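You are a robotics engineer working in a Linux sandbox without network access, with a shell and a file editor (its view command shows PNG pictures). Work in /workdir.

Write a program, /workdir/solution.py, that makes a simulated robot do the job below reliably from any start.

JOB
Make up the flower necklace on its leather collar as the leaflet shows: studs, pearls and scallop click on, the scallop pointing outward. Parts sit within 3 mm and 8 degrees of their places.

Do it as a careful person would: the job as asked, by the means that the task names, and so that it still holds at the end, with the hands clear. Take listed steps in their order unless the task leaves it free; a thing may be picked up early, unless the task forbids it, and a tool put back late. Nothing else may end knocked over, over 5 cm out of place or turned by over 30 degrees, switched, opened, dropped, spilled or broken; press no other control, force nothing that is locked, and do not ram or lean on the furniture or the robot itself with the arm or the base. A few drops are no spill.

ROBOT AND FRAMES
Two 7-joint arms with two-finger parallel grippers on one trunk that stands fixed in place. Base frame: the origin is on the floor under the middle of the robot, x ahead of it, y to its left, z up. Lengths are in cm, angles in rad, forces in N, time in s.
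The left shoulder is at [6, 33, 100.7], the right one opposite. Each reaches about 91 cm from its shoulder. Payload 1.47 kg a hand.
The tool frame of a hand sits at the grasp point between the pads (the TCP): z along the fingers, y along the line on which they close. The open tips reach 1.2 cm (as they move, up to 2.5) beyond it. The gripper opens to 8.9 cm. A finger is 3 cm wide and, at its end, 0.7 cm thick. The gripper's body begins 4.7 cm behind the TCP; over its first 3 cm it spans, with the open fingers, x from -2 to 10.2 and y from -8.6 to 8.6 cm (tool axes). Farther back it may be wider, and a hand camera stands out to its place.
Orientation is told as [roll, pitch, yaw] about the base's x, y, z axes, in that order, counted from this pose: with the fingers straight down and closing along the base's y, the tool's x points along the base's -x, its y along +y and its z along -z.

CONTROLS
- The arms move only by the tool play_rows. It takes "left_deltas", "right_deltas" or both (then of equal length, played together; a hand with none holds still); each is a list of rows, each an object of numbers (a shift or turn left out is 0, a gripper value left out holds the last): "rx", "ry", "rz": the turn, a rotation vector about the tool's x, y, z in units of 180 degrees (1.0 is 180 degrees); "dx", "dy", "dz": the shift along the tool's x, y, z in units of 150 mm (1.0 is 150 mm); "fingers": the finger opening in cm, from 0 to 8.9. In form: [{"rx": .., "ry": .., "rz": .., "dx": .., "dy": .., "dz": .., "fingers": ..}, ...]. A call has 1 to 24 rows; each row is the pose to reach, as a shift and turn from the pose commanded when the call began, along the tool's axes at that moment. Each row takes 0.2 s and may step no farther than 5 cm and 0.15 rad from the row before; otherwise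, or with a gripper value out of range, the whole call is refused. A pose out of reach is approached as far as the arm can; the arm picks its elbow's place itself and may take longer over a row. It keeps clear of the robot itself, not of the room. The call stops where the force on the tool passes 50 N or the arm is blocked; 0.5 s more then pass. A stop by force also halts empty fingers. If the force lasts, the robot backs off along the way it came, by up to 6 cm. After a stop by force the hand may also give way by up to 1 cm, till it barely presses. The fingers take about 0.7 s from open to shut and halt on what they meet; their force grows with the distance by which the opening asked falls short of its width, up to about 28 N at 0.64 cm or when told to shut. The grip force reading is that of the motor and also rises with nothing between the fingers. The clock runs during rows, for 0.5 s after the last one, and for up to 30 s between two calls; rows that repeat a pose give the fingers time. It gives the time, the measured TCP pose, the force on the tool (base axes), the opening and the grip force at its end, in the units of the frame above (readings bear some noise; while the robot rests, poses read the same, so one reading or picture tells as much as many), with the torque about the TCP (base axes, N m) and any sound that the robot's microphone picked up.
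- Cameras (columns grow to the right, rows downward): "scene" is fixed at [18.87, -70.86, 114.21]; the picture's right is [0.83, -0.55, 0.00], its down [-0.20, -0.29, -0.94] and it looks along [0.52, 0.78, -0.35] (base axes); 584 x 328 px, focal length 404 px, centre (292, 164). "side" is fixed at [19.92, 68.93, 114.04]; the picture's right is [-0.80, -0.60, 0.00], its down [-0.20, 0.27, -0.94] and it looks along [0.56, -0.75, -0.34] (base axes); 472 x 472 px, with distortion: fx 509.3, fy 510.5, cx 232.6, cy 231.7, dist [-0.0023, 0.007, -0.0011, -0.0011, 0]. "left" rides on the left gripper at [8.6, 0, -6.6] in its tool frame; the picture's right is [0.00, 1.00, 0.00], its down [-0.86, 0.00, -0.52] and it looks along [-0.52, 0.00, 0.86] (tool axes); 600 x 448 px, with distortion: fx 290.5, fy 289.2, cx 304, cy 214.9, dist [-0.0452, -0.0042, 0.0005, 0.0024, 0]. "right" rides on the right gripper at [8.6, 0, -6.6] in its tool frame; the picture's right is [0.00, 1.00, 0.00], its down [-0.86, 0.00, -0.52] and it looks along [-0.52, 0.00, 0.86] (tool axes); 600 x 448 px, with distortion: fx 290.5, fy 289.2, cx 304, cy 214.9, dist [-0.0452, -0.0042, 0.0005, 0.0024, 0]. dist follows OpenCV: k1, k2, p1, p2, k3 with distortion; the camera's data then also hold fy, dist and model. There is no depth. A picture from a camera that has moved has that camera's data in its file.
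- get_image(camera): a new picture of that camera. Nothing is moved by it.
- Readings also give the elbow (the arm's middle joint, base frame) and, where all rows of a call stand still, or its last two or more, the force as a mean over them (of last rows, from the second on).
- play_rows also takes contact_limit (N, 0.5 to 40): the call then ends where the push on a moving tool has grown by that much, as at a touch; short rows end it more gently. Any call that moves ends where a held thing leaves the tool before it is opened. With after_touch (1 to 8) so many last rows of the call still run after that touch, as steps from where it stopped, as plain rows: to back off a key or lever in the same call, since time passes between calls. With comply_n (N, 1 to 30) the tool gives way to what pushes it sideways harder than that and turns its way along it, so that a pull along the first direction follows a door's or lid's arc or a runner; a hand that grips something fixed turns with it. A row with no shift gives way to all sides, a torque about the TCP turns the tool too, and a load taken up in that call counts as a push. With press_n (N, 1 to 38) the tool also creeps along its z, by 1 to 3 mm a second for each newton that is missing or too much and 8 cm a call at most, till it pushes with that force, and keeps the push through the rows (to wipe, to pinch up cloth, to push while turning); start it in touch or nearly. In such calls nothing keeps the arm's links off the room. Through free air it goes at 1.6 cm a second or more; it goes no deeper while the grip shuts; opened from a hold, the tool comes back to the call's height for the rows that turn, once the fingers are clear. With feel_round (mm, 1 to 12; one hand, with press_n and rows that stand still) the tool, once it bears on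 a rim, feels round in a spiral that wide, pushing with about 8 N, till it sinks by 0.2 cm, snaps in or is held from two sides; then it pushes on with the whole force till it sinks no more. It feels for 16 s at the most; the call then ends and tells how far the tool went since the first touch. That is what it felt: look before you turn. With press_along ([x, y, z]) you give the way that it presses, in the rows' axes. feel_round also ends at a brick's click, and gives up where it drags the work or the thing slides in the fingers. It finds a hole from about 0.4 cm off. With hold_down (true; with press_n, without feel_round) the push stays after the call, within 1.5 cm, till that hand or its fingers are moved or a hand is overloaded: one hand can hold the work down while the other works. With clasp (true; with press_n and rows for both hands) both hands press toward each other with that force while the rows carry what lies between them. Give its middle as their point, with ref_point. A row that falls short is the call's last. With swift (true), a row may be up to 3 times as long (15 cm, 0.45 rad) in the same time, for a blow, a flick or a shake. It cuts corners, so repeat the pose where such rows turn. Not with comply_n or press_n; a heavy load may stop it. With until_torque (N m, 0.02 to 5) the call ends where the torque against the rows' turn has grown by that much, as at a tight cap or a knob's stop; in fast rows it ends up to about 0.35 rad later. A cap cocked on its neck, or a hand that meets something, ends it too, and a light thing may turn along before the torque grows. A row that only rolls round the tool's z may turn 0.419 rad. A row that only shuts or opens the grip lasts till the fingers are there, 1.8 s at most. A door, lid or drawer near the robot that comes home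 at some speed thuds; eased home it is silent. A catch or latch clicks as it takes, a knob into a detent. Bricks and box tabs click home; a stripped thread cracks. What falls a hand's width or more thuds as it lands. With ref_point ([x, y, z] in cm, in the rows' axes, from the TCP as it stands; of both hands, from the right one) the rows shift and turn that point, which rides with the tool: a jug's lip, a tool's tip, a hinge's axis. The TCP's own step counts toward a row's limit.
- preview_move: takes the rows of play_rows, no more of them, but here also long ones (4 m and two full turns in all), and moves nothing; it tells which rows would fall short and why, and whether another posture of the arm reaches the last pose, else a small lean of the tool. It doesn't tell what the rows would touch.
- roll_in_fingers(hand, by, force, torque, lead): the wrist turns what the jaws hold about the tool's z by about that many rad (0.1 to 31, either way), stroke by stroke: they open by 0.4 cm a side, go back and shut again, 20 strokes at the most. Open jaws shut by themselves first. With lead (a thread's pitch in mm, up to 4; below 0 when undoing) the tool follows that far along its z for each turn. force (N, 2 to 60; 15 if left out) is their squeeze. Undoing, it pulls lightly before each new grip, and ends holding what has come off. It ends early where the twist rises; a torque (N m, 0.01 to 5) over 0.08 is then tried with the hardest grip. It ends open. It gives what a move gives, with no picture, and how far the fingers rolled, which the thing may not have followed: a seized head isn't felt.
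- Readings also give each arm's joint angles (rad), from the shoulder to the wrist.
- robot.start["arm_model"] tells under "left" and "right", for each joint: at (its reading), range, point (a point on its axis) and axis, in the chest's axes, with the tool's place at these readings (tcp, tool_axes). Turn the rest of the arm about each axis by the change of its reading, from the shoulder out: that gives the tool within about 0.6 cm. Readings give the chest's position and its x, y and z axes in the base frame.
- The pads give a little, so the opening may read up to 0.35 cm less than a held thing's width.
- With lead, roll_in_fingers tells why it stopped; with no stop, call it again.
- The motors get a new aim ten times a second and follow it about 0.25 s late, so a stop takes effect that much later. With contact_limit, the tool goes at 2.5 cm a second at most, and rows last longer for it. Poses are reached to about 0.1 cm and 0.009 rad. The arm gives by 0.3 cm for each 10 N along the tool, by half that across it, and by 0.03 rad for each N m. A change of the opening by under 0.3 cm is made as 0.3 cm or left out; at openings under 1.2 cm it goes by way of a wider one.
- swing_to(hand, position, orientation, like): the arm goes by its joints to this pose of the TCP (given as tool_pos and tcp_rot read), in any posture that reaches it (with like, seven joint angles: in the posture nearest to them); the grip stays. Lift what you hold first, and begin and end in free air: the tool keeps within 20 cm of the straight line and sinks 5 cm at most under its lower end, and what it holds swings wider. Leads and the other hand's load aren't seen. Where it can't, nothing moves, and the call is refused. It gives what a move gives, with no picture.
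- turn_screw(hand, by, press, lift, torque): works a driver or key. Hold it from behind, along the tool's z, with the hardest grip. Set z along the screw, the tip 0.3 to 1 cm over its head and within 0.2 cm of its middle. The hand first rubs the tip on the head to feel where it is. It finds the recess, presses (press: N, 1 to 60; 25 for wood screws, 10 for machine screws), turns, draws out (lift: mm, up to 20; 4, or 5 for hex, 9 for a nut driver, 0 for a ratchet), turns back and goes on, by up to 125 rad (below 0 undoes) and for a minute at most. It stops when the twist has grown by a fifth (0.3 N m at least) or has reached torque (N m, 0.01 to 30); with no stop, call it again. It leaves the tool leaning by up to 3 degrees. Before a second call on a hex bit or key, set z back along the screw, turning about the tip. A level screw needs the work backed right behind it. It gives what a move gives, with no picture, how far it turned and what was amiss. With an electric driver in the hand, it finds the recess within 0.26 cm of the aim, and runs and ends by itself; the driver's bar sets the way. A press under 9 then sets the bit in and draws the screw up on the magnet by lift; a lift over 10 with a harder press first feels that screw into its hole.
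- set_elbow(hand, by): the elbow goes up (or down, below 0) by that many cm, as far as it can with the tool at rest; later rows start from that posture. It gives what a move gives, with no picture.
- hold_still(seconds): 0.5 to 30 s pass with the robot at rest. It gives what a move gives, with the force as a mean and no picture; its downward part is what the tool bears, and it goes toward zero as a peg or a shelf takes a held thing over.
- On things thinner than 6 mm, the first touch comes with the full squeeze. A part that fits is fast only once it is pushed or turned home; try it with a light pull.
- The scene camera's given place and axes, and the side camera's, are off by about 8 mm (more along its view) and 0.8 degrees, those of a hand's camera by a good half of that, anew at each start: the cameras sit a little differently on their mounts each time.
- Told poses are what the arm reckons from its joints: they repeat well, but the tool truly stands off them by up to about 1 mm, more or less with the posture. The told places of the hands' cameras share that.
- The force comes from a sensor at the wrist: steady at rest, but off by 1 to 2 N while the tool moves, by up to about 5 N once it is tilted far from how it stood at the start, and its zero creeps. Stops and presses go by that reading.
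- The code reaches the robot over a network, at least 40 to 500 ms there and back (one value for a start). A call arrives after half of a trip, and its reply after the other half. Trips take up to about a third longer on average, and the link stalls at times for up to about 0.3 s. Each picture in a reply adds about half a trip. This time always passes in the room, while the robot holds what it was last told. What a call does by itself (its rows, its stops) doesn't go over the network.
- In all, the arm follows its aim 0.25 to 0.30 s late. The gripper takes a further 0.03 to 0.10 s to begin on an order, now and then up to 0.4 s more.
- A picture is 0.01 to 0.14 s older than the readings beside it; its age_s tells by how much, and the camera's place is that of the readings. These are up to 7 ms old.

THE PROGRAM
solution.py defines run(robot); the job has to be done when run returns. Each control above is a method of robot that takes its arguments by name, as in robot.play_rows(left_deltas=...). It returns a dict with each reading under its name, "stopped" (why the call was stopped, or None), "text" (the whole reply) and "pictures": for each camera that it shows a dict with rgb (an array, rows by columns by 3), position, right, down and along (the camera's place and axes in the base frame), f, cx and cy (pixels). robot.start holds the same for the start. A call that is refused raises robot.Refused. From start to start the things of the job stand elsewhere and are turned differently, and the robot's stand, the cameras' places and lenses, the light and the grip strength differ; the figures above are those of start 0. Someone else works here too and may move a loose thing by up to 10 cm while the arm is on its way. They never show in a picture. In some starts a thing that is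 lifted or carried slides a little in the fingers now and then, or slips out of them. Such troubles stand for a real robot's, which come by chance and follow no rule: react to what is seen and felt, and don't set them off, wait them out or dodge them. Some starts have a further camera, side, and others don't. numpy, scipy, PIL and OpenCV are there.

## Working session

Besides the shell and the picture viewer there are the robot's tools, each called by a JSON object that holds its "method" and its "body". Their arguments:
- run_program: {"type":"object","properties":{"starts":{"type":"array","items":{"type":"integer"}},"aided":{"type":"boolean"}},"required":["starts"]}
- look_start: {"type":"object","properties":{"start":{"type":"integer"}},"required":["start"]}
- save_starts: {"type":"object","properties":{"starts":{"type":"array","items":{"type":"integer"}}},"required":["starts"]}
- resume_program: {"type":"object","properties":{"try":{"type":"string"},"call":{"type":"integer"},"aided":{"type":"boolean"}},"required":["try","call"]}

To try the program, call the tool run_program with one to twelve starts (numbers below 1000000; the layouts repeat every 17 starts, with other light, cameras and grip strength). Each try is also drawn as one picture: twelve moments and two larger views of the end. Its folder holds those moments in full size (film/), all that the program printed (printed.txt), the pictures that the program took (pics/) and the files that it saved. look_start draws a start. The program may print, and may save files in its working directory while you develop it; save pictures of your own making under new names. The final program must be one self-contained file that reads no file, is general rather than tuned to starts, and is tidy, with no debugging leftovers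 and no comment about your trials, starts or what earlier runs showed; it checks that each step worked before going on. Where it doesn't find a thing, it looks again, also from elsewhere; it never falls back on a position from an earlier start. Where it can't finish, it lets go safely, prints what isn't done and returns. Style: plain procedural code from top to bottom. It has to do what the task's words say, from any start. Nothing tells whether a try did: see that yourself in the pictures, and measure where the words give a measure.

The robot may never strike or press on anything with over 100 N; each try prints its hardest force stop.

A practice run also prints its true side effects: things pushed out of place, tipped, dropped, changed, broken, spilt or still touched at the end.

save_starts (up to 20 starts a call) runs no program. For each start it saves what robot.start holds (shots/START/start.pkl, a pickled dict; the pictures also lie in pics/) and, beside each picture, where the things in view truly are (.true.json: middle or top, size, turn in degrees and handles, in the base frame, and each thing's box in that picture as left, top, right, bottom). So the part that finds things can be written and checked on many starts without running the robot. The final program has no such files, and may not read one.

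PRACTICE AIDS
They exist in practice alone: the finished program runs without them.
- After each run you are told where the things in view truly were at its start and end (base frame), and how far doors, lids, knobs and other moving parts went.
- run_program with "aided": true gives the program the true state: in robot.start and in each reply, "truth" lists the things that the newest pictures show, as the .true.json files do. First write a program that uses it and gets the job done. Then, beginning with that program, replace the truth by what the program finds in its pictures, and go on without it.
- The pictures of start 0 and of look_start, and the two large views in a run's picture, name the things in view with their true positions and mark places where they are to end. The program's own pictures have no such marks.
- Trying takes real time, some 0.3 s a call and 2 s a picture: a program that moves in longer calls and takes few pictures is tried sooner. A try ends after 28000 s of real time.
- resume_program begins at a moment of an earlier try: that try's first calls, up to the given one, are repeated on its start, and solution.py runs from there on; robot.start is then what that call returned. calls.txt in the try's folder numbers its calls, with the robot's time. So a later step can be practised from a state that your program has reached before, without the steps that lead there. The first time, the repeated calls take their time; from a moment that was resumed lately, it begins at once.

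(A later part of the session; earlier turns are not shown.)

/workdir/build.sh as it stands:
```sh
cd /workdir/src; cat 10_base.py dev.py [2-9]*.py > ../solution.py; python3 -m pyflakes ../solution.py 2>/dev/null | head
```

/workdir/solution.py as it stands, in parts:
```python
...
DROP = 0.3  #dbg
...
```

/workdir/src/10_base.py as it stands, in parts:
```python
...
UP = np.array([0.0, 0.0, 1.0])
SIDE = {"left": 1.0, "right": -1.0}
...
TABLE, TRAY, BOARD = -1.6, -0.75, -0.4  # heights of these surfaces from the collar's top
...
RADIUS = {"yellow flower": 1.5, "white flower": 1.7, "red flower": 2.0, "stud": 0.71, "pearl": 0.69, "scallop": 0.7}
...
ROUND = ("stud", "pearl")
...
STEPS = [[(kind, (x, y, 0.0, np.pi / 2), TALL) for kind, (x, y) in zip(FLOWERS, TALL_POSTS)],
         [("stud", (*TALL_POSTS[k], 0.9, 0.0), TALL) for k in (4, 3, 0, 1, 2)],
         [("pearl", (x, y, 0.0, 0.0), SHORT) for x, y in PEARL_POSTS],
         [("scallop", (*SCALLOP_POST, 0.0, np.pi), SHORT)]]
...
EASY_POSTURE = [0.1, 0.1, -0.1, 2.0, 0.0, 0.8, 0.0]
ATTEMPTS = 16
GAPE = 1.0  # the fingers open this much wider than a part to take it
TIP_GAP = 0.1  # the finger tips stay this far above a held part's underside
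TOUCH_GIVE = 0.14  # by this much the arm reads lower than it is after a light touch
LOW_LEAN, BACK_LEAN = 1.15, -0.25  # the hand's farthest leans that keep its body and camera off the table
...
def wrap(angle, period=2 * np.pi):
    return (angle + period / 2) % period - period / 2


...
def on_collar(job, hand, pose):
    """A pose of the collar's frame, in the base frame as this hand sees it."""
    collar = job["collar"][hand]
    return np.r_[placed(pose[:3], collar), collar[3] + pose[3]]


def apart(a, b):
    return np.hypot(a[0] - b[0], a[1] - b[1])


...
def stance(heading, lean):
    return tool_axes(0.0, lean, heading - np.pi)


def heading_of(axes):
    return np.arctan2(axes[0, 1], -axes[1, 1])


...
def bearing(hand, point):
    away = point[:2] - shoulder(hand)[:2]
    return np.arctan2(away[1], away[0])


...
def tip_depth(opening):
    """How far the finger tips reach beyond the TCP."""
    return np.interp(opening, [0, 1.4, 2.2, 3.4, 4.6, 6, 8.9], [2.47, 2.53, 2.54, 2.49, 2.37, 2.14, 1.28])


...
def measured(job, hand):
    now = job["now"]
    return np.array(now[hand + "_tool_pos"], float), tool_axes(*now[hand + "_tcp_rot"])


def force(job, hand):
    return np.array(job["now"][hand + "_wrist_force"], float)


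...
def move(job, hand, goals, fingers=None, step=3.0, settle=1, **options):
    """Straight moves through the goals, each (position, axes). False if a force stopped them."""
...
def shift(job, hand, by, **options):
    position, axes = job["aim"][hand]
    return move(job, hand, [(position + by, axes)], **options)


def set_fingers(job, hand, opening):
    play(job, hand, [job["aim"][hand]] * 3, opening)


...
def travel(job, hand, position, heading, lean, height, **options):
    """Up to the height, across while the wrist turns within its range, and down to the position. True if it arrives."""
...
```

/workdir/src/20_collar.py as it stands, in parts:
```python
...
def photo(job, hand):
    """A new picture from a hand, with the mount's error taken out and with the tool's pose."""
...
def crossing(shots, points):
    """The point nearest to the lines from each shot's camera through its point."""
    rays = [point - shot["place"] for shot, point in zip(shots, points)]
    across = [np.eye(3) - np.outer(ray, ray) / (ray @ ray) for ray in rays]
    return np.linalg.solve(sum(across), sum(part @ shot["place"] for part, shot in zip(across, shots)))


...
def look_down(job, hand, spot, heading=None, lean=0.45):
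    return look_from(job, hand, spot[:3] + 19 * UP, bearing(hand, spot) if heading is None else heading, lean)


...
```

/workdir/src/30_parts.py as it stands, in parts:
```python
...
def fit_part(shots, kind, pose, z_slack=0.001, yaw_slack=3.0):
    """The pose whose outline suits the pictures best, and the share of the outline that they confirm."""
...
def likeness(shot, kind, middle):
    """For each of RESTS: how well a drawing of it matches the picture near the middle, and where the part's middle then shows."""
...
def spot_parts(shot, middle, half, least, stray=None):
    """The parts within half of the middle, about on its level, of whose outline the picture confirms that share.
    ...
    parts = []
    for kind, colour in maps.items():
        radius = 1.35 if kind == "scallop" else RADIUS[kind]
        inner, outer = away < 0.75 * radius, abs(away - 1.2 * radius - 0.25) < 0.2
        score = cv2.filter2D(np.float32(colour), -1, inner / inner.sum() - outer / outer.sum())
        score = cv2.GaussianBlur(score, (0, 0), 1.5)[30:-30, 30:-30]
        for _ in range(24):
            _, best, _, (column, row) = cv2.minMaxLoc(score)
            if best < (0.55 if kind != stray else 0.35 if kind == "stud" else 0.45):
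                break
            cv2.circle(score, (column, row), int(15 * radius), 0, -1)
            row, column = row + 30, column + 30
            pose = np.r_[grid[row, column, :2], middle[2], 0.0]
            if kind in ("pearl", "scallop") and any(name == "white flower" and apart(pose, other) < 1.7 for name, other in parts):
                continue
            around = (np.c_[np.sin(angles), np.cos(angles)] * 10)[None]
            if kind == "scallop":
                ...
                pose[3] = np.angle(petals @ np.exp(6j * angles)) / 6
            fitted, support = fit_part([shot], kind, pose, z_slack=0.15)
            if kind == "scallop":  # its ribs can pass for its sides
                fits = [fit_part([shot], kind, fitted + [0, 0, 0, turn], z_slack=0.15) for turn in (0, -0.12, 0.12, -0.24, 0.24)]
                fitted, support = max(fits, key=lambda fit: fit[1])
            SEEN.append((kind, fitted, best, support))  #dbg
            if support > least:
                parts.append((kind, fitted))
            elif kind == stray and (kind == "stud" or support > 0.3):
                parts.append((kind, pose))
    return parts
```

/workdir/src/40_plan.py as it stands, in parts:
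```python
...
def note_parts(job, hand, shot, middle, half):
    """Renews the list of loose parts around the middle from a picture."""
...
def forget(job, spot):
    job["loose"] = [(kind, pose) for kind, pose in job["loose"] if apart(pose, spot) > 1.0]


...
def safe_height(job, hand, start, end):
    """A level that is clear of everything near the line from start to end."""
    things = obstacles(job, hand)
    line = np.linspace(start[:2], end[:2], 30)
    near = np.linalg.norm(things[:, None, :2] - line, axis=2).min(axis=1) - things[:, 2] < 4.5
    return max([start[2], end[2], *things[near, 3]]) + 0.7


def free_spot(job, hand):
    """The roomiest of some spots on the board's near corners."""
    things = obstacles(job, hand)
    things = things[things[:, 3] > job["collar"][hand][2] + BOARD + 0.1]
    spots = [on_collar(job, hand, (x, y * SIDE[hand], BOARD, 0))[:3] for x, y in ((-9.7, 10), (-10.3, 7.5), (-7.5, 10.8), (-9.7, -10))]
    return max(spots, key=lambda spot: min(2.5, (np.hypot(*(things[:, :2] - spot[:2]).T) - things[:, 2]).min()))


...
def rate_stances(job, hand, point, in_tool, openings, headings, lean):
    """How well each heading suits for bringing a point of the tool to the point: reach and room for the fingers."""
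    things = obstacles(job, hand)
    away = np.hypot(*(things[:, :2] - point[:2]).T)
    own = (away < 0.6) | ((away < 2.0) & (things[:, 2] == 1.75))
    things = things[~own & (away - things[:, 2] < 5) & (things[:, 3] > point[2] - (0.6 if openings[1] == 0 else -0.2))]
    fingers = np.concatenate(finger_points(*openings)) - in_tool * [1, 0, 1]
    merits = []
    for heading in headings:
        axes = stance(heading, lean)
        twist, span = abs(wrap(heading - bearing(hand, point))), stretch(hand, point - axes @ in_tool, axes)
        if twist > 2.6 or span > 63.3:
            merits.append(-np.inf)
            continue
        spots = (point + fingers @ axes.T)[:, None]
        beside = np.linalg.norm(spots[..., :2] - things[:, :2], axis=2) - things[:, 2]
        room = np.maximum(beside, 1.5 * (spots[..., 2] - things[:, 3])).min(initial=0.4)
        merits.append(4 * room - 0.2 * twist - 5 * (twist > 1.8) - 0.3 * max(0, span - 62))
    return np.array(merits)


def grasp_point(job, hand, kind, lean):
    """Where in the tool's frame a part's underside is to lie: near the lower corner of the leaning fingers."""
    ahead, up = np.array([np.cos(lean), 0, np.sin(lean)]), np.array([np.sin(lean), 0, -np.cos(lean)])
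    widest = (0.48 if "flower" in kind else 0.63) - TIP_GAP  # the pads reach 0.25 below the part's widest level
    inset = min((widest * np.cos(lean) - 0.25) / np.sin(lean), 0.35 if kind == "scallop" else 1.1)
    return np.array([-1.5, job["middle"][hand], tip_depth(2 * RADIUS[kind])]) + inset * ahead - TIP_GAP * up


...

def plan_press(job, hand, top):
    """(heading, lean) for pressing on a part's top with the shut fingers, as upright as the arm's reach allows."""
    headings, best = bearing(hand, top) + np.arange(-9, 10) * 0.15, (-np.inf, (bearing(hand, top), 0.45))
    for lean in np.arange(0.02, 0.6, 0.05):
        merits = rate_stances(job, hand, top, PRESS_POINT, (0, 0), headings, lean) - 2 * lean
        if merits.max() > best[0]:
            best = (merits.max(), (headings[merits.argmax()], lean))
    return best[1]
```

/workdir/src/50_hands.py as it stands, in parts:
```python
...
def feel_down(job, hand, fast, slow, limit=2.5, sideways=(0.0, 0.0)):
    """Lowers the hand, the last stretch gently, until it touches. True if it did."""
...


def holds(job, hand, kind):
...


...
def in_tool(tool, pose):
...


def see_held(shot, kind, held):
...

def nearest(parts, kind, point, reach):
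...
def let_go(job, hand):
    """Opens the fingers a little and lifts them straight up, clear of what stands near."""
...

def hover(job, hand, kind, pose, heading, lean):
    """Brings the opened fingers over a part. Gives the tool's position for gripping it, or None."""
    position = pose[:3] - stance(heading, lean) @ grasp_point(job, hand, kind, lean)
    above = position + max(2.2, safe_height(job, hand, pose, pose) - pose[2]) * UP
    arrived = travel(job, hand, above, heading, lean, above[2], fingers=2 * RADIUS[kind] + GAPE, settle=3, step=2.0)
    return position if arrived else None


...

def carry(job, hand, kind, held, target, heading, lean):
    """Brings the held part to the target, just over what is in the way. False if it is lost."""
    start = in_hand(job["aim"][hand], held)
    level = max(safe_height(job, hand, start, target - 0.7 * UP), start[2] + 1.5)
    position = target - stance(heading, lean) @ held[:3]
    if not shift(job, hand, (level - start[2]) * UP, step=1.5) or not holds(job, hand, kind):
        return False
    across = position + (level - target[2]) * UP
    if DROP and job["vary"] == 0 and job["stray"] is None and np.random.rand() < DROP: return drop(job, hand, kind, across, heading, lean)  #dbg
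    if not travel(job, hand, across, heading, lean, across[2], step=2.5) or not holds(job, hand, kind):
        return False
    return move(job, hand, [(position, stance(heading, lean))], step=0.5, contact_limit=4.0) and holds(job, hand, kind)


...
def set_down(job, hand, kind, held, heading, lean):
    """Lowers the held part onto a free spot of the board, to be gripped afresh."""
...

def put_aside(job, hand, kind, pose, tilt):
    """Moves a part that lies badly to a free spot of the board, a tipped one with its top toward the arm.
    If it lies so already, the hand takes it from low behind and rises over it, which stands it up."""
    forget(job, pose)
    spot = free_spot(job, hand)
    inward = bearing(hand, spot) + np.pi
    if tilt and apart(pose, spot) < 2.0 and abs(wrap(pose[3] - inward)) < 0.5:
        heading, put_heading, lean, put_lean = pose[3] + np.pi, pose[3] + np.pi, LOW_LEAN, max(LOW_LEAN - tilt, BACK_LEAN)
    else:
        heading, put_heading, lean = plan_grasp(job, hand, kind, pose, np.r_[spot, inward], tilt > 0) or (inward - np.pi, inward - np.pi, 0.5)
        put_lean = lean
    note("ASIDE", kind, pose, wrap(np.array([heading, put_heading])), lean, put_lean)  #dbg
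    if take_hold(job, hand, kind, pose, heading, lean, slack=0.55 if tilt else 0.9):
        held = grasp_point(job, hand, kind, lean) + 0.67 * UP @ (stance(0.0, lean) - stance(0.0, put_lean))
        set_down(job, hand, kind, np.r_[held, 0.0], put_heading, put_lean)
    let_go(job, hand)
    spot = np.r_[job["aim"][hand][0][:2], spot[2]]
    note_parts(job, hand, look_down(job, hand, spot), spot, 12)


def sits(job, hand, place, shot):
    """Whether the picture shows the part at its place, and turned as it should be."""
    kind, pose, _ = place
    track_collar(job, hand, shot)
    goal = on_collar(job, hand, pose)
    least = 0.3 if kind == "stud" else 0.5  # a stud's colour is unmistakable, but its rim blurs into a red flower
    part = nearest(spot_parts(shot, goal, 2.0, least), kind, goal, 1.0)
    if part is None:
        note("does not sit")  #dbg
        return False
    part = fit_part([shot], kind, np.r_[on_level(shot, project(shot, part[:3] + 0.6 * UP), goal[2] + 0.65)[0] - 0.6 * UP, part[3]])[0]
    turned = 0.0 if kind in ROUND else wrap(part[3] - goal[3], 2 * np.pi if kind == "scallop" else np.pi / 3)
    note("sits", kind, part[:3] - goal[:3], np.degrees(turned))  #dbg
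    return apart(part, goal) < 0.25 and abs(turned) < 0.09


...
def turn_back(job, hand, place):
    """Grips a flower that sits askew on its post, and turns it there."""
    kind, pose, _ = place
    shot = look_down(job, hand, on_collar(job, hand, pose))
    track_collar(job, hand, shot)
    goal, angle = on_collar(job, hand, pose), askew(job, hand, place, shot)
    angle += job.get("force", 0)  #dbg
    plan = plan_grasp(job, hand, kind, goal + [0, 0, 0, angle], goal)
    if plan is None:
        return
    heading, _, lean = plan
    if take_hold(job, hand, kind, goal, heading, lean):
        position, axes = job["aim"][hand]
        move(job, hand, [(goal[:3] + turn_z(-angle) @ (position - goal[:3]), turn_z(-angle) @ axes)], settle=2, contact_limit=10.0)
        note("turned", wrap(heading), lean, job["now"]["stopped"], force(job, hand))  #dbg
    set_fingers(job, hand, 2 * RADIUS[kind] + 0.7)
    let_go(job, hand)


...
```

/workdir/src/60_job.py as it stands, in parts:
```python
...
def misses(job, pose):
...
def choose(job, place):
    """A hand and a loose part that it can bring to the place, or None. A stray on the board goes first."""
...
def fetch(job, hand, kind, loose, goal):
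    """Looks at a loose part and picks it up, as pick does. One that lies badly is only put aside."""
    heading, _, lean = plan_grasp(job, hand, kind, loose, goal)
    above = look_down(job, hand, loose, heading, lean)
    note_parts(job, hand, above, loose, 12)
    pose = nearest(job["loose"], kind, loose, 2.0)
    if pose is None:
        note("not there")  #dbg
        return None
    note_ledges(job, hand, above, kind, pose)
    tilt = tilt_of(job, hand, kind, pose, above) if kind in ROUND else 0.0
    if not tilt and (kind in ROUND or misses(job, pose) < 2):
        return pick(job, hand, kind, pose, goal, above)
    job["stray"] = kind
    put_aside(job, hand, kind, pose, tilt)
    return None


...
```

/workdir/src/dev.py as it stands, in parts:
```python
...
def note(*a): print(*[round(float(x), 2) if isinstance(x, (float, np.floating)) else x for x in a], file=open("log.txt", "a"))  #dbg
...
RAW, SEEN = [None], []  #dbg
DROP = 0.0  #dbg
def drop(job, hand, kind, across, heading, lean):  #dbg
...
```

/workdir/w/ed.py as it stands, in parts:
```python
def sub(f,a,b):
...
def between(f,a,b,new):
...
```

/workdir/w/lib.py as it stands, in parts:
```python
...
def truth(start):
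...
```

View /workdir/w/a.png

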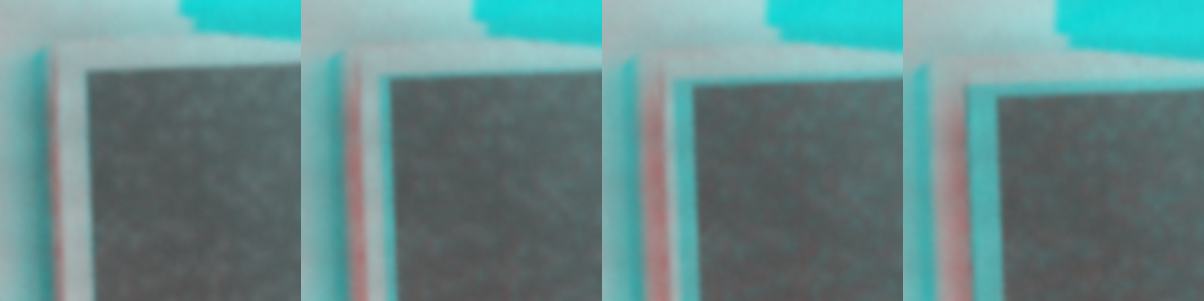

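```bash
cd /workdir/w; rm -rf src_v2; cp -r ../src src_v2; python3 - <<'P'
from ed import *
sub('40_plan.py','''        merits.append(4 * room - 0.2 * twist''','''        merits.append(4 * room + 12 * min(room + 0.1, 0) - 0.2 * twist''')
between('40_plan.py','def grasp_point(','def plan_press(','''def grasp_point(job, hand, kind, lean, deepest):
    """Where in the tool's frame a part's underside is to lie: at most that far from the lower corner of the leaning fingers."""
    ahead, up = np.array([np.cos(lean), 0, np.sin(lean)]), np.array([np.sin(lean), 0, -np.cos(lean)])
    widest = (0.48 if "flower" in kind else 0.63) - TIP_GAP  # the pads reach 0.25 below the part's widest level
    inset = min((widest * np.cos(lean) - 0.25) / np.sin(lean), deepest)
    return np.array([-1.5, job["middle"][hand], tip_depth(2 * RADIUS[kind])]) + inset * ahead - TIP_GAP * up


def plan_grasp(job, hand, kind, pose, goal, tipped=False):
    """The grip (heading, lean, grasp point) and the heading for placing, or None. One lean for both keeps the part upright."""
    width, best = 2 * RADIUS[kind], (-np.inf, None)
    turns = np.pi + np.arange(1 if kind == "scallop" else 48) * np.pi / 24
    # A flower's headings fall in groups by how the petals meet the pads; two opposite tips hold best.
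    insecure = 0.2 * (np.arange(8) - 4) ** 2 if "flower" in kind else np.zeros(1)
    if tipped:  # each heading is a group of its own; the pads best meet the part's sides or ends
        insecure = abs(np.sin(2 * turns))
    groups = len(insecure)
    for lean, deepest, drawback in GRIPS:
        point = grasp_point(job, hand, kind, lean, min(deepest, 0.35) if kind == "scallop" else deepest)
        picks = rate_stances(job, hand, pose[:3], point, (width, width + GAPE), pose[3] + turns, lean).reshape(-1, groups)
        puts = rate_stances(job, hand, goal[:3], point, (width, width + 0.6), goal[3] + turns, lean).reshape(-1, groups)
        picks += job["vary"] * job["dice"].random(picks.shape)
        merits = picks.max(axis=0) + puts.max(axis=0) - insecure - drawback
        k = merits.argmax()
        if merits[k] > best[0]:
            pick_turn, put_turn = (turns[ratings[:, k].argmax() * groups + k] for ratings in (picks, puts))
            best = (merits[k], ((pose[3] + pick_turn, lean, point), goal[3] + put_turn))
    note("plan", kind, best[0], best[1] and np.r_[wrap(np.array([best[1][0][0], best[1][1]])), best[1][0][1], best[1][0][2][0]])  #dbg
    return best[1]


''')
sub('10_base.py','''ATTEMPTS = 16
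''','''# Ways to grip, as (lean, how deep the part lies between the pads, drawback). The last ones are for parts beside a ledge.
GRIPS = ([(lean, 1.1, 1.5 * abs(lean - 0.3)) for lean in (0.15, 0.22, 0.29, 0.36, 0.43, 0.5, 0.58, 0.68, 0.8)]
         + [(0.15, 0.25, 2.5), (0.3, 0.2, 2.5), (0.95, 0.25, 2.5)])
ATTEMPTS = 16
''')
between('50_hands.py','def hover(','def carry(','''def hover(job, hand, kind, pose, grip):
    """Brings the opened fingers over a part. Gives the tool's position for gripping it, or None."""
    heading, lean, point = grip
    position = pose[:3] - stance(heading, lean) @ point
    above = position + max(2.2, safe_height(job, hand, pose, pose) - pose[2]) * UP
    arrived = travel(job, hand, above, heading, lean, above[2], fingers=2 * RADIUS[kind] + GAPE, settle=3, step=2.0)
    return position if arrived else None


def take_hold(job, hand, kind, pose, grip, slack=0.35):
    """Feels for the level that a part stands on, corrects its pose by that, and grips it. True if it holds."""
    position = hover(job, hand, kind, pose, grip)
    if position is None:
        return False
    heading, lean, _ = grip
    rise = TIP_GAP + (tip_depth(2 * RADIUS[kind]) - tip_depth(2 * RADIUS[kind] + GAPE)) * np.cos(lean)
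    touched = feel_down(job, hand, job["aim"][hand][0][2] - position[2] + rise - 0.55, 1.1, limit=2.0)
    floor = measured(job, hand)[0][2]
    higher = floor + rise + TOUCH_GIVE - position[2] if touched else -0.5  # what the touch says against the pictures
    note("touch", touched, higher, force(job, hand))  #dbg
    if abs(higher) > slack:
        return False
    pose[2] += np.clip(0.6 * higher, -0.15, 0.15)
    shift(job, hand, 0.5 * UP)
    move(job, hand, [(np.r_[position[:2], floor + rise], stance(heading, lean))])
    set_fingers(job, hand, max(0.0, 2 * RADIUS[kind] - 1.5))
    note("grip", job["now"][hand + "_grip_width"], job["now"][hand + "_grip_force"], force(job, hand), measured(job, hand)[0][2] - floor - rise)  #dbg
    return holds(job, hand, kind)


def pick(job, hand, kind, pose, goal, above):
    """Grips the upright part that the picture shows at the pose. Gives its pose in the tool and the stance to place it, or None."""
    plan = plan_grasp(job, hand, kind, pose, goal)
    if plan is None or hover(job, hand, kind, pose, plan[0]) is None:
        note("not there")  #dbg
        return None
    close = photo(job, hand)
    again = nearest(spot_parts(close, pose, 2.0, 0.5), kind, pose, 1.5)
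    if again is None:
        note("gone")  #dbg
        return None
    found = crossing([above, close], [pose[:3] + 0.6 * UP, again[:3] + 0.6 * UP]) - 0.6 * UP
    found, support = fit_part([above, close], kind, np.r_[found, pose[3]], z_slack=1.0)
    note("at", found, support, found[2] - job["collar"][hand][2])  #dbg
    if support < 0.6 or not TABLE - 0.5 < found[2] - job["collar"][hand][2] < 1.8:
        return None
    pose[:] = found
    grip, put_heading = plan_grasp(job, hand, kind, pose, goal) or plan
    if take_hold(job, hand, kind, pose, grip):
        shot = photo(job, hand)
        expected = in_tool(shot["tool"], pose)
        expected[1] = job["middle"][hand]
        gripped, support = see_held(shot, kind, expected)
        note("held", in_tool(shot["tool"], gripped), in_tool(shot["tool"], gripped) - in_tool(shot["tool"], pose), support)  #dbg
        if support > 0.45 and apart(gripped, pose) < 0.35:
            forget(job, pose)
            job["middle"][hand] = (job["middle"][hand] + in_tool(shot["tool"], gripped)[1]) / 2
            turned = 0.0 if kind in ROUND else gripped[3] - pose[3] - wrap(heading_of(shot["tool"][1]) - grip[0])
            return in_tool(shot["tool"], gripped), put_heading - turned, grip[1]
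    set_fingers(job, hand, 2 * RADIUS[kind] + GAPE)
    let_go(job, hand)
    return None


''')
between('50_hands.py','def put_aside(','def sits(','''def put_aside(job, hand, kind, pose, tilt):
    """Moves a part that lies badly to a free spot of the board, a tipped one with its top toward the arm.
    If it lies so already, the hand takes it from low behind and rises over it, which stands it up."""
    forget(job, pose)
    spot = free_spot(job, hand)
    inward = bearing(hand, spot) + np.pi
    if tilt == np.pi:
        pose[3] = inward
    if tilt and apart(pose, spot) < 2.0 and abs(wrap(pose[3] - inward)) < 0.5:
        plan = (pose[3] + np.pi, LOW_LEAN, grasp_point(job, hand, kind, LOW_LEAN, 0.25)), pose[3] + np.pi
        righting = min(tilt, LOW_LEAN - BACK_LEAN)
    else:
        plan, righting = plan_grasp(job, hand, kind, pose, np.r_[spot, inward], tilt > 0), 0.0
    note("ASIDE", kind, pose, plan and np.r_[wrap(np.array([plan[0][0], plan[1]])), plan[0][1], plan[0][2][0]], righting)  #dbg
    if plan and take_hold(job, hand, kind, pose, plan[0], slack=0.55 if tilt else 0.9):
        (_, lean, point), put_heading = plan
        held = point + 0.67 * UP @ (stance(0.0, lean) - stance(0.0, lean - righting))
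        set_down(job, hand, kind, np.r_[held, 0.0], put_heading, lean - righting)
        job["missed"] = [miss for miss in job["missed"] if apart(miss, spot) > 2.0]
    let_go(job, hand)
    spot = np.r_[job["aim"][hand][0][:2], spot[2]]
    note_parts(job, hand, look_down(job, hand, spot), spot, 12)


''')
sub('50_hands.py','''    heading, _, lean = plan
    if take_hold(job, hand, kind, goal, heading, lean):''','''    if take_hold(job, hand, kind, goal, plan[0]):''')
sub('50_hands.py','''note("turned", wrap(heading), lean, ''','''note("turned", plan[0], ''')
sub('60_job.py','''    heading, _, lean = plan_grasp(job, hand, kind, loose, goal)
''','''    (heading, lean, _), _ = plan_grasp(job, hand, kind, loose, goal)
''')
sub('60_job.py','''    if not tilt and (kind in ROUND or misses(job, pose) < 2):''','''    if not tilt and misses(job, pose) % 3 < 2:''')
sub('30_parts.py','''            if best < (0.55 if kind != stray else 0.35 if kind == "stud" else 0.45):''','''            if best < (0.45 if kind == stray and kind != "pearl" else 0.55):''')
sub('30_parts.py','''            elif kind == stray and (kind == "stud" or support > 0.3):
                parts.append((kind, pose))''','''            elif kind == stray and (kind == "stud" or support > 0.3):
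                if kind not in ROUND or likeness(shot, kind, pose[:3] + 0.65 * UP)[:, 0].max() > 0.36:
                    parts.append((kind, pose))''')
P
cat > t_plan.py <<'P'
from lib import *
old={}; exec(open('/workdir/src/dev.py').read(),old); exec(''.join(open(f).read() for f in sorted(glob.glob('/workdir/w/src_v2/[0-9]*.py'))),old); old['note']=note
import collections,time
diff=collections.Counter(); tot=0; T=0
for s in (17,18,35,52,77,101,202,303,404,505,1006,2007):
    collar=np.array([71.7,-3.0,75.65,0.0])
    job=dict(collar=dict.fromkeys(SIDE,collar),loose=truth(s),ledges=[],done=[],missed=[],vary=0.0,dice=np.random.default_rng(0),middle=dict.fromkeys(SIDE,0.0))
    for place in sum(STEPS[:3],[]):
        c=choose(job,place)
        if c is None: job['done'].append(place); continue
        hand,pose=c; goal=on_collar(job,hand,place[1]); t=time.time()
        (h,l,p),ph=plan_grasp(job,hand,place[0],pose,goal); T+=time.time()-t; o=old['plan_grasp'](job,hand,place[0],pose,goal); tot+=1
        if abs(h-o[0])+abs(ph-o[1])+abs(l-o[2])+abs(p-old['grasp_point'](job,hand,place[0],l)).sum()>1e-6: diff[(place[0],place[1][:2],hand,round(wrap(ph),2),l,round(p[0],2),round(wrap(o[1]),2),o[2])]+=1
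        forget(job,pose); job['done'].append(place)
print(tot,T/tot)
for k,v in diff.items(): print(v,k)
P
python3 t_plan.py | sed 's/np.float64//g'
```

```text
Traceback (most recent call last):
  File "/workdir/w/t_plan.py", line 2, in <module>
    old={}; exec(open('/workdir/src/dev.py').read(),old); exec(''.join(open(f).read() for f in sorted(glob.glob('/workdir/w/src_v2/[0-9]*.py'))),old); old['note']=note
            ~~~~^^^^^^^^^^^^^^^^^^^^^^^^^^^^^^^^^^^^^^^^
  File "<string>", line 3, in <module>
NameError: name 'np' is not defined
```

```bash
cd /workdir/w; sed -i "s/^old={};/old={'np':np};/" t_plan.py; python3 t_plan.py | sed 's/np.float64//g'
```

```text
192 0.0660719412068526
```

```bash
cd /workdir/runs; grep -B3 -A3 "^plan stud 0.[35]" 024*/log.txt 021*/log.txt | cut -c1-140 | head -24
```

```text
024_start3102/log.txt-===== ('stud', (-4.3, 0.0, 0.9, 0.0), 1.45) 0 369.6
024_start3102/log.txt-plan stud 3.17 [0.13 0.52 0.29]
024_start3102/log.txt-plan stud 3.17 [0.13 0.52 0.29]
024_start3102/log.txt:plan stud 0.53 [0.13 0.52 0.29]
024_start3102/log.txt-at [ 60.44 -25.37  74.85  -0.  ] 0.87 -0.77
024_start3102/log.txt-plan stud 3.17 [0.13 0.52 0.29]
024_start3102/log.txt-touch True 0.1 [ 0.4 -0.1  0.1]
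--
021_start2013/log.txt-===== ('stud', (-4.3, 0.0, 0.9, 0.0), 1.45) 0 396.0
021_start2013/log.txt-plan stud 3.17 [-0.    0.39  0.29]
021_start2013/log.txt-plan stud 3.17 [-0.    0.39  0.29]
021_start2013/log.txt:plan stud 0.37 [0.   0.39 0.29]
021_start2013/log.txt-at [ 78.64 -33.51  74.84  -0.  ] 0.98 -0.81
021_start2013/log.txt-plan stud 3.17 [-0.    0.39  0.29]
021_start2013/log.txt-touch True 0.11 [ 0.5 -0.8  1.4]
--
021_start2015/log.txt-===== ('stud', (-4.3, 0.0, 0.9, 0.0), 1.45) 0 426.9
021_start2015/log.txt-plan stud 3.17 [0.13 0.51 0.29]
021_start2015/log.txt-plan stud 3.17 [0.13 0.51 0.29]
021_start2015/log.txt:plan stud 0.54 [0.13 0.51 0.29]
021_start2015/log.txt-at [ 58.82 -26.54  74.88  -0.  ] 1.0 -0.8
021_start2015/log.txt-plan stud 3.17 [0.13 0.51 0.29]
021_start2015/log.txt-touch True 0.08 [-0.3  0.   0.3]
```

```bash
cd /workdir; sh build.sh; sed -i 's/^DROP = 0.0/DROP = 0.25/' solution.py; python3 -m py_compile solution.py; cat > w/rec.sh <<'P'
for s in "$@"; do echo "## $s $(tail -c 300 /workdir/runs/$s/printed.txt | head -c 110)"; grep -E "^(DROP|rests|ASIDE|TROUBLE|=====.*\) [1-9])" /workdir/runs/$s/log.txt | sed -E "s/===== \('([a-z ]+)', \(([-0-9.]+), ([-0-9.]+),.*\) ([0-9]+) /== \1 \2 \3 #\4 /; s/^TROUBLE.*/TROUBLE/; s/^ASIDE [a-z ]+\[[^]]*\]/ASIDE/" | awk '/^==/{printf "\n%s | ",$0;next}{printf "%s | ",$0}' | tr -s ' ' | cut -c1-190; echo; done
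P
```

```text
(no output)
```

{"method": "run_program", "body": {"starts": [2044,2045,2046,2047,2048,2049,2050,2051], "aided": true}}

```text
start 2044: the program ran to its end; ended at 1143 s after 550 calls; force stops 0; side effects: none; picture: runs/027_start2044/film.png
truly, at the start (base frame, cm): resin flower middle [67.7, 25.8, 75.2], turned -92.0 degrees; resin flower middle [73.5, -25.3, 75.2], turned -80.0 degrees; resin flower middle [60.5, 19.7, 75.2], turned -58.0 degrees; resin flower middle [75.0, 31.9, 75.2], turned -41.0 degrees; resin flower middle [58.1, -36.4, 75.2], turned -29.0 degrees; turquoise stud middle [61.0, 32.5, 75.5], turned -92.0 degrees; turquoise stud middle [67.5, 19.4, 75.5], turned -92.0 degrees; turquoise stud middle [59.6, -23.7, 75.5], turned -97.0 degrees; turquoise stud middle [65.8, -30.8, 75.5], turned -97.0 degrees; turquoise stud middle [72.7, -31.7, 75.5], turned -97.0 degrees; pearl middle [60.8, 26.1, 75.4], turned -92.0 degrees; pearl middle [68.0, 32.2, 75.4], turned -92.0 degrees; pearl middle [74.5, 19.1, 75.4], turned -92.0 degrees; pearl middle [58.8, -30.0, 75.4], turned -97.0 degrees; pearl middle [66.5, -24.5, 75.4], turned -97.0 degrees; pearl middle [72.0, -38.0, 75.4], turned -97.0 degrees
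truly, at the end (base frame, cm): resin flower middle [67.4, -3.1, 76.0], turned -90.0 degrees; resin flower middle [69.1, -8.0, 76.0], turned -30.0 degrees; resin flower middle [69.2, 1.8, 76.0], turned -90.0 degrees; resin flower middle [73.6, 4.5, 76.0], turned -85.0 degrees; resin flower middle [73.4, -10.8, 76.0], turned 32.0 degrees; turquoise stud middle [69.2, 1.8, 77.2], turned -116.0 degrees; turquoise stud middle [73.5, 4.5, 77.3], turned 1.0 degrees; turquoise stud middle [67.4, -3.1, 77.2], turned -84.0 degrees; turquoise stud middle [69.1, -8.1, 77.2], turned -75.0 degrees; turquoise stud middle [73.5, -10.7, 77.2], turned -79.0 degrees; pearl middle [69.8, 5.4, 76.3], turned -25.0 degrees; pearl middle [76.8, 3.7, 76.3], turned -152.0 degrees; pearl middle [64.9, 0.5, 76.3], turned -16.0 degrees; pearl middle [64.9, -6.7, 76.3], turned -46.0 degrees; pearl middle [76.8, -10.0, 76.3], turned -47.0 degrees; pearl middle [69.8, -11.6, 76.3], turned -150.0 degrees
The necklace is made up.

start 2045: the program ran to its end; ended at 1593 s after 789 calls; force stops 0; side effects: none; picture: runs/027_start2045/film.png
truly, at the start (base frame, cm): resin flower middle [75.9, 26.6, 75.2], turned -92.0 degrees; resin flower middle [73.2, -25.1, 75.2], turned -62.0 degrees; resin flower middle [68.7, 20.4, 75.2], turned -58.0 degrees; resin flower middle [83.1, 32.8, 75.2], turned -41.0 degrees; resin flower middle [61.9, -40.3, 75.2], turned -11.0 degrees; turquoise stud middle [69.1, 33.2, 75.5], turned -92.0 degrees; turquoise stud middle [75.7, 20.2, 75.5], turned -92.0 degrees; turquoise stud middle [59.5, -27.7, 75.5], turned -79.0 degrees; turquoise stud middle [67.5, -32.7, 75.5], turned -79.0 degrees; turquoise stud middle [74.4, -31.4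, 75.5], turned -79.0 degrees; pearl middle [68.9, 26.8, 75.4], turned -92.0 degrees; pearl middle [76.1, 33.0, 75.4], turned -92.0 degrees; pearl middle [82.7, 20.0, 75.4], turned -92.0 degrees; pearl middle [60.7, -34.0, 75.4], turned -79.0 degrees; pearl middle [66.3, -26.4, 75.4], turned -79.0 degrees; pearl middle [75.6, -37.6, 75.4], turned -79.0 degrees
truly, at the end (base frame, cm): resin flower middle [67.4, -3.0, 76.0], turned -90.0 degrees; resin flower middle [69.2, -7.9, 76.0], turned -90.0 degrees; resin flower middle [69.2, 2.0, 76.0], turned -90.0 degrees; resin flower middle [73.5, 4.6, 76.0], turned -90.0 degrees; resin flower middle [73.4, -10.6, 76.0], turned 34.0 degrees; turquoise stud middle [67.4, -3.0, 77.2], turned 40.0 degrees; turquoise stud middle [73.5, 4.6, 77.2], turned -131.0 degrees; turquoise stud middle [69.2, 2.0, 77.2], turned -31.0 degrees; turquoise stud middle [73.5, -10.6, 77.2], turned -61.0 degrees; turquoise stud middle [69.2, -7.9, 77.2], turned 91.0 degrees; pearl middle [69.8, 5.5, 76.3], turned -24.0 degrees; pearl middle [76.8, 3.8, 76.3], turned -149.0 degrees; pearl middle [65.0, 0.6, 76.3], turned -121.0 degrees; pearl middle [64.9, -6.6, 76.3], turned -24.0 degrees; pearl middle [69.8, -11.5, 76.3], turned -124.0 degrees; pearl middle [76.8, -9.9, 76.3], turned -33.0 degrees
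The necklace is made up.

start 2046: the program ran to its end; ended at 1481 s after 803 calls; force stops 0; side effects: none; picture: runs/027_start2046/film.png
truly, at the start (base frame, cm): resin flower middle [66.6, 27.3, 75.2], turned -80.0 degrees; resin flower middle [80.2, -28.1, 75.2], turned -89.0 degrees; resin flower middle [60.8, 19.8, 75.2], turned -46.0 degrees; resin flower middle [72.4, 34.8, 75.2], turned -29.0 degrees; resin flower middle [63.2, -36.4, 75.2], turned -38.0 degrees; turquoise stud middle [58.6, 32.4, 75.5], turned -80.0 degrees; turquoise stud middle [67.7, 21.0, 75.5], turned -80.0 degrees; turquoise stud middle [66.8, -24.1, 75.5], turned -106.0 degrees; turquoise stud middle [71.7, -32.3, 75.5], turned -106.0 degrees; turquoise stud middle [78.5, -34.2, 75.5], turned -106.0 degrees; pearl middle [59.7, 26.1, 75.4], turned -80.0 degrees; pearl middle [65.5, 33.6, 75.4], turned -80.0 degrees; pearl middle [74.6, 22.1, 75.4], turned -80.0 degrees; pearl middle [65.0, -30.3, 75.4], turned -106.0 degrees; pearl middle [73.5, -26.1, 75.4], turned -106.0 degrees; pearl middle [76.7, -40.4, 75.4], turned -106.0 degrees
truly, at the end (base frame, cm): resin flower middle [67.4, -3.0, 76.0], turned -90.0 degrees; resin flower middle [69.1, -8.0, 76.0], turned -31.0 degrees; resin flower middle [69.2, 1.9, 76.0], turned -91.0 degrees; resin flower middle [73.6, 4.5, 76.0], turned -87.0 degrees; resin flower middle [73.4, -10.7, 76.0], turned 30.0 degrees; turquoise stud middle [69.2, 1.9, 77.2], turned 49.0 degrees; turquoise stud middle [73.5, 4.5, 77.2], turned -94.0 degrees; turquoise stud middle [67.3, -3.0, 77.2], turned -109.0 degrees; turquoise stud middle [69.1, -8.0, 77.2], turned -88.0 degrees; turquoise stud middle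 [73.4, -10.7, 77.2], turned -94.0 degrees; pearl middle [69.9, 5.4, 76.3], turned -6.0 degrees; pearl middle [64.9, 0.6, 76.3], turned -166.0 degrees; pearl middle [76.8, 3.7, 76.3], turned -133.0 degrees; pearl middle [64.9, -6.6, 76.3], turned -128.0 degrees; pearl middle [76.7, -10.0, 76.3], turned -55.0 degrees; pearl middle [69.7, -11.5, 76.3], turned -166.0 degrees
The necklace is made up.

start 2047: the program ran to its end; ended at 1220 s after 657 calls; force stops 0; side effects: none; picture: runs/027_start2047/film.png
truly, at the start (base frame, cm): resin flower middle [69.8, 24.4, 75.2], turned -98.0 degrees; resin flower middle [77.1, -27.3, 75.2], turned -59.0 degrees; resin flower middle [62.0, 19.0, 75.2], turned -64.0 degrees; resin flower middle [77.6, 29.9, 75.2], turned -47.0 degrees; resin flower middle [66.6, -43.2, 75.2], turned -8.0 degrees; turquoise stud middle [63.7, 31.7, 75.5], turned -98.0 degrees; turquoise stud middle [69.0, 18.1, 75.5], turned -98.0 degrees; turquoise stud middle [63.5, -30.7, 75.5], turned -76.0 degrees; turquoise stud middle [71.8, -35.2, 75.5], turned -76.0 degrees; turquoise stud middle [78.6, -33.5, 75.5], turned -76.0 degrees; pearl middle [62.9, 25.4, 75.4], turned -98.0 degrees; pearl middle [70.7, 30.8, 75.4], turned -98.0 degrees; pearl middle [75.9, 17.2, 75.4], turned -98.0 degrees; pearl middle [65.1, -36.9, 75.4], turned -76.0 degrees; pearl middle [70.3, -29.0, 75.4], turned -76.0 degrees; pearl middle [80.2, -39.7, 75.4], turned -76.0 degrees
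truly, at the end (base frame, cm): resin flower middle [67.5, -3.0, 76.0], turned -90.0 degrees; resin flower middle [69.3, -8.0, 76.0], turned -30.0 degrees; resin flower middle [69.3, 1.9, 76.0], turned -90.0 degrees; resin flower middle [73.6, 4.7, 76.0], turned -89.0 degrees; resin flower middle [73.7, -10.6, 76.0], turned 90.0 degrees; turquoise stud middle [73.5, 4.6, 77.2], turned -121.0 degrees; turquoise stud middle [69.2, 2.0, 77.2], turned -105.0 degrees; turquoise stud middle [69.3, -7.9, 77.2], turned -52.0 degrees; turquoise stud middle [73.6, -10.6, 77.2], turned -60.0 degrees; turquoise stud middle [67.5, -3.0, 77.2], turned -52.0 degrees; pearl middle [69.8, 5.5, 76.3], turned -30.0 degrees; pearl middle [76.9, 3.9, 76.3], turned -160.0 degrees; pearl middle [65.0, 0.6, 76.3], turned -128.0 degrees; pearl middle [76.9, -9.8, 76.3], turned 129.0 degrees; pearl middle [65.0, -6.6, 76.3], turned -24.0 degrees; pearl middle [69.9, -11.5, 76.3], turned -128.0 degrees
The necklace is made up.

start 2048: the program ran to its end; ended at 2226 s after 1115 calls; force stops 0; side effects: none; picture: runs/027_start2048/film.png
truly, at the start (base frame, cm): resin flower middle [69.2, 24.9, 75.2], turned -90.0 degrees; resin flower middle [74.4, -26.4, 75.2], turned -77.0 degrees; resin flower middle [62.2, 18.5, 75.2], turned -56.0 degrees; resin flower middle [76.2, 31.3, 75.2], turned -39.0 degrees; resin flower middle [59.5, -38.1, 75.2], turned -26.0 degrees; turquoise stud middle [62.2, 31.3, 75.5], turned -90.0 degrees; turquoise stud middle [69.2, 18.5, 75.5], turned -90.0 degrees; turquoise stud middle [60.4, -25.4, 75.5], turned -94.0 degrees; turquoise stud middle [66.9, -32.3, 75.5], turned -94.0 degrees; turquoise stud middle [73.9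, -32.8, 75.5], turned -94.0 degrees; pearl middle [62.2, 24.9, 75.4], turned -90.0 degrees; pearl middle [69.2, 31.3, 75.4], turned -90.0 degrees; pearl middle [76.2, 18.5, 75.4], turned -90.0 degrees; pearl middle [59.9, -31.8, 75.4], turned -94.0 degrees; pearl middle [67.4, -25.9, 75.4], turned -94.0 degrees; pearl middle [73.4, -39.1, 75.4], turned -94.0 degrees
truly, at the end (base frame, cm): resin flower middle [67.3, -3.3, 76.0], turned -86.0 degrees; resin flower middle [69.4, -8.2, 76.0], turned -87.0 degrees; resin flower middle [68.9, 1.6, 76.0], turned -86.0 degrees; resin flower middle [73.9, -10.6, 76.0], turned 151.0 degrees; resin flower middle [73.0, 4.6, 76.0], turned 34.0 degrees; turquoise stud middle [72.9, 4.6, 77.2], turned -109.0 degrees; turquoise stud middle [68.8, 1.6, 77.2], turned -101.0 degrees; turquoise stud middle [67.3, -3.4, 77.2], turned -77.0 degrees; turquoise stud middle [69.4, -8.2, 77.2], turned -67.0 degrees; turquoise stud middle [73.9, -10.6, 77.2], turned -81.0 degrees; pearl middle [69.2, 5.2, 76.3], turned -18.0 degrees; pearl middle [76.3, 4.0, 76.3], turned -147.0 degrees; pearl middle [64.7, 0.0, 76.3], turned -123.0 degrees; pearl middle [65.1, -7.1, 76.3], turned -41.0 degrees; pearl middle [77.2, -9.6, 76.3], turned -64.0 degrees; pearl middle [70.3, -11.7, 76.3], turned -143.0 degrees
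Not done: the scallop at (-8.1, 0.0) on the collar is not in place.

start 2049: the program ran to its end; ended at 1031 s after 548 calls; force stops 0; side effects: none; picture: runs/027_start2049/film.png
truly, at the start (base frame, cm): resin flower middle [74.2, 28.7, 75.2], turned -86.0 degrees; resin flower middle [72.8, -26.1, 75.2], turned -71.0 degrees; resin flower middle [67.8, 21.8, 75.2], turned -52.0 degrees; resin flower middle [80.7, 35.7, 75.2], turned -35.0 degrees; resin flower middle [59.2, -39.3, 75.2], turned -20.0 degrees; turquoise stud middle [66.8, 34.6, 75.5], turned -86.0 degrees; turquoise stud middle [74.7, 22.3, 75.5], turned -86.0 degrees; turquoise stud middle [58.8, -26.5, 75.5], turned -88.0 degrees; turquoise stud middle [66.0, -32.7, 75.5], turned -88.0 degrees; turquoise stud middle [73.0, -32.5, 75.5], turned -88.0 degrees; pearl middle [67.3, 28.2, 75.4], turned -86.0 degrees; pearl middle [73.7, 35.1, 75.4], turned -86.0 degrees; pearl middle [81.7, 22.9, 75.4], turned -86.0 degrees; pearl middle [59.0, -32.9, 75.4], turned -88.0 degrees; pearl middle [65.8, -26.3, 75.4], turned -88.0 degrees; pearl middle [73.2, -38.9, 75.4], turned -88.0 degrees
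truly, at the end (base frame, cm): resin flower middle [67.2, -2.8, 76.0], turned -90.0 degrees; resin flower middle [68.9, -7.8, 76.0], turned -91.0 degrees; resin flower middle [69.2, 2.1, 76.0], turned -91.0 degrees; resin flower middle [73.6, 4.7, 76.0], turned -91.0 degrees; resin flower middle [73.1, -10.6, 76.0], turned 30.0 degrees; turquoise stud middle [69.2, 2.1, 77.2], turned -110.0 degrees; turquoise stud middle [73.6, 4.6, 77.2], turned -101.0 degrees; turquoise stud middle [67.2, -2.8, 77.2], turned -67.0 degrees; turquoise stud middle [68.9, -7.8, 77.2], turned -68.0 degrees; turquoise stud middle [73.1, -10.6, 77.2], turned -74.0 degrees; pearl middle [69.9, 5.6, 76.3], turned -18.0 degrees; pearl middle [76.9, 3.8, 76.3], turned -144.0 degrees; pearl middle [64.9, 0.8, 76.3], turned -128.0 degrees; pearl middle [76.5, -9.9, 76.3], turned -29.0 degrees; pearl middle [64.7, -6.3, 76.3], turned 128.0 degrees; pearl middle [69.4, -11.4, 76.3], turned 9.0 degrees
The necklace is made up.

start 2050: the program ran to its end; ended at 1108 s after 608 calls; force stops 0; side effects: none; picture: runs/027_start2050/film.png
truly, at the start (base frame, cm): resin flower middle [70.3, 26.3, 75.2], turned -75.0 degrees; resin flower middle [76.0, -32.2, 75.2], turned -94.0 degrees; resin flower middle [65.2, 18.3, 75.2], turned -41.0 degrees; resin flower middle [75.4, 34.3, 75.2], turned -24.0 degrees; resin flower middle [58.4, -39.3, 75.2], turned -43.0 degrees; turquoise stud middle [61.9, 30.6, 75.5], turned -75.0 degrees; turquoise stud middle [72.0, 20.1, 75.5], turned -75.0 degrees; turquoise stud middle [62.9, -27.3, 75.5], turned -111.0 degrees; turquoise stud middle [67.2, -35.7, 75.5], turned -111.0 degrees; turquoise stud middle [73.8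, -38.2, 75.5], turned -111.0 degrees; pearl middle [63.5, 24.4, 75.4], turned -75.0 degrees; pearl middle [68.6, 32.5, 75.4], turned -75.0 degrees; pearl middle [78.7, 22.0, 75.4], turned -75.0 degrees; pearl middle [60.7, -33.3, 75.4], turned -111.0 degrees; pearl middle [69.5, -29.7, 75.4], turned -111.0 degrees; pearl middle [71.5, -44.2, 75.4], turned -111.0 degrees
truly, at the end (base frame, cm): resin flower middle [67.3, -2.9, 76.0], turned -30.0 degrees; resin flower middle [69.0, -7.9, 76.0], turned -91.0 degrees; resin flower middle [69.1, 2.0, 76.0], turned -90.0 degrees; resin flower middle [73.5, 4.6, 76.0], turned -90.0 degrees; resin flower middle [73.3, -10.6, 76.0], turned 30.0 degrees; turquoise stud middle [69.1, 2.0, 77.2], turned -88.0 degrees; turquoise stud middle [73.4, 4.6, 77.2], turned -90.0 degrees; turquoise stud middle [69.0, -7.9, 77.2], turned -73.0 degrees; turquoise stud middle [67.3, -2.9, 77.2], turned 120.0 degrees; turquoise stud middle [73.3, -10.6, 77.2], turned -89.0 degrees; pearl middle [64.8, 0.7, 76.3], turned -121.0 degrees; pearl middle [69.7, 5.5, 76.3], turned -15.0 degrees; pearl middle [76.7, 3.8, 76.3], turned -126.0 degrees; pearl middle [64.8, -6.5, 76.3], turned -58.0 degrees; pearl middle [69.6, -11.4, 76.3], turned -171.0 degrees; pearl middle [76.6, -9.8, 76.3], turned -47.0 degrees
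The necklace is made up.

start 2051: the program ran to its end; ended at 1122 s after 620 calls; force stops 0; side effects: none; picture: runs/027_start2051/film.png
truly, at the start (base frame, cm): resin flower middle [69.7, 26.4, 75.2], turned -79.0 degrees; resin flower middle [79.2, -28.6, 75.2], turned -81.0 degrees; resin flower middle [64.1, 18.7, 75.2], turned -45.0 degrees; resin flower middle [75.4, 34.0, 75.2], turned -28.0 degrees; resin flower middle [63.7, -39.4, 75.2], turned -30.0 degrees; turquoise stud middle [61.6, 31.3, 75.5], turned -79.0 degrees; turquoise stud middle [70.9, 20.1, 75.5], turned -79.0 degrees; turquoise stud middle [65.4, -26.8, 75.5], turned -98.0 degrees; turquoise stud middle [71.5, -34.0, 75.5], turned -98.0 degrees; turquoise stud middle [78.4, -34.9, 75.5], turned -98.0 degrees; pearl middle [62.9, 25.0, 75.4], turned -79.0 degrees; pearl middle [68.5, 32.6, 75.4], turned -79.0 degrees; pearl middle [77.8, 21.4, 75.4], turned -79.0 degrees; pearl middle [64.5, -33.1, 75.4], turned -98.0 degrees; pearl middle [72.3, -27.7, 75.4], turned -98.0 degrees; pearl middle [77.5, -41.3, 75.4], turned -98.0 degrees
truly, at the end (base frame, cm): resin flower middle [67.5, -3.0, 76.0], turned 29.0 degrees; resin flower middle [69.3, -8.0, 76.0], turned 33.0 degrees; resin flower middle [69.3, 1.9, 76.0], turned -90.0 degrees; resin flower middle [73.7, 4.5, 76.0], turned -90.0 degrees; resin flower middle [73.5, -10.7, 76.0], turned 30.0 degrees; turquoise stud middle [73.6, 4.5, 77.2], turned -98.0 degrees; turquoise stud middle [69.3, 1.9, 77.2], turned -89.0 degrees; turquoise stud middle [69.2, -8.0, 77.2], turned -83.0 degrees; turquoise stud middle [73.5, -10.7, 77.2], turned -84.0 degrees; turquoise stud middle [67.4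, -3.0, 77.2], turned -2.0 degrees; pearl middle [65.0, 0.6, 76.3], turned -124.0 degrees; pearl middle [69.9, 5.4, 76.3], turned 4.0 degrees; pearl middle [76.9, 3.8, 76.3], turned -131.0 degrees; pearl middle [65.0, -6.6, 76.3], turned -46.0 degrees; pearl middle [76.9, -9.9, 76.3], turned -139.0 degrees; pearl middle [69.8, -11.5, 76.3], turned -151.0 degrees
The necklace is made up.
```

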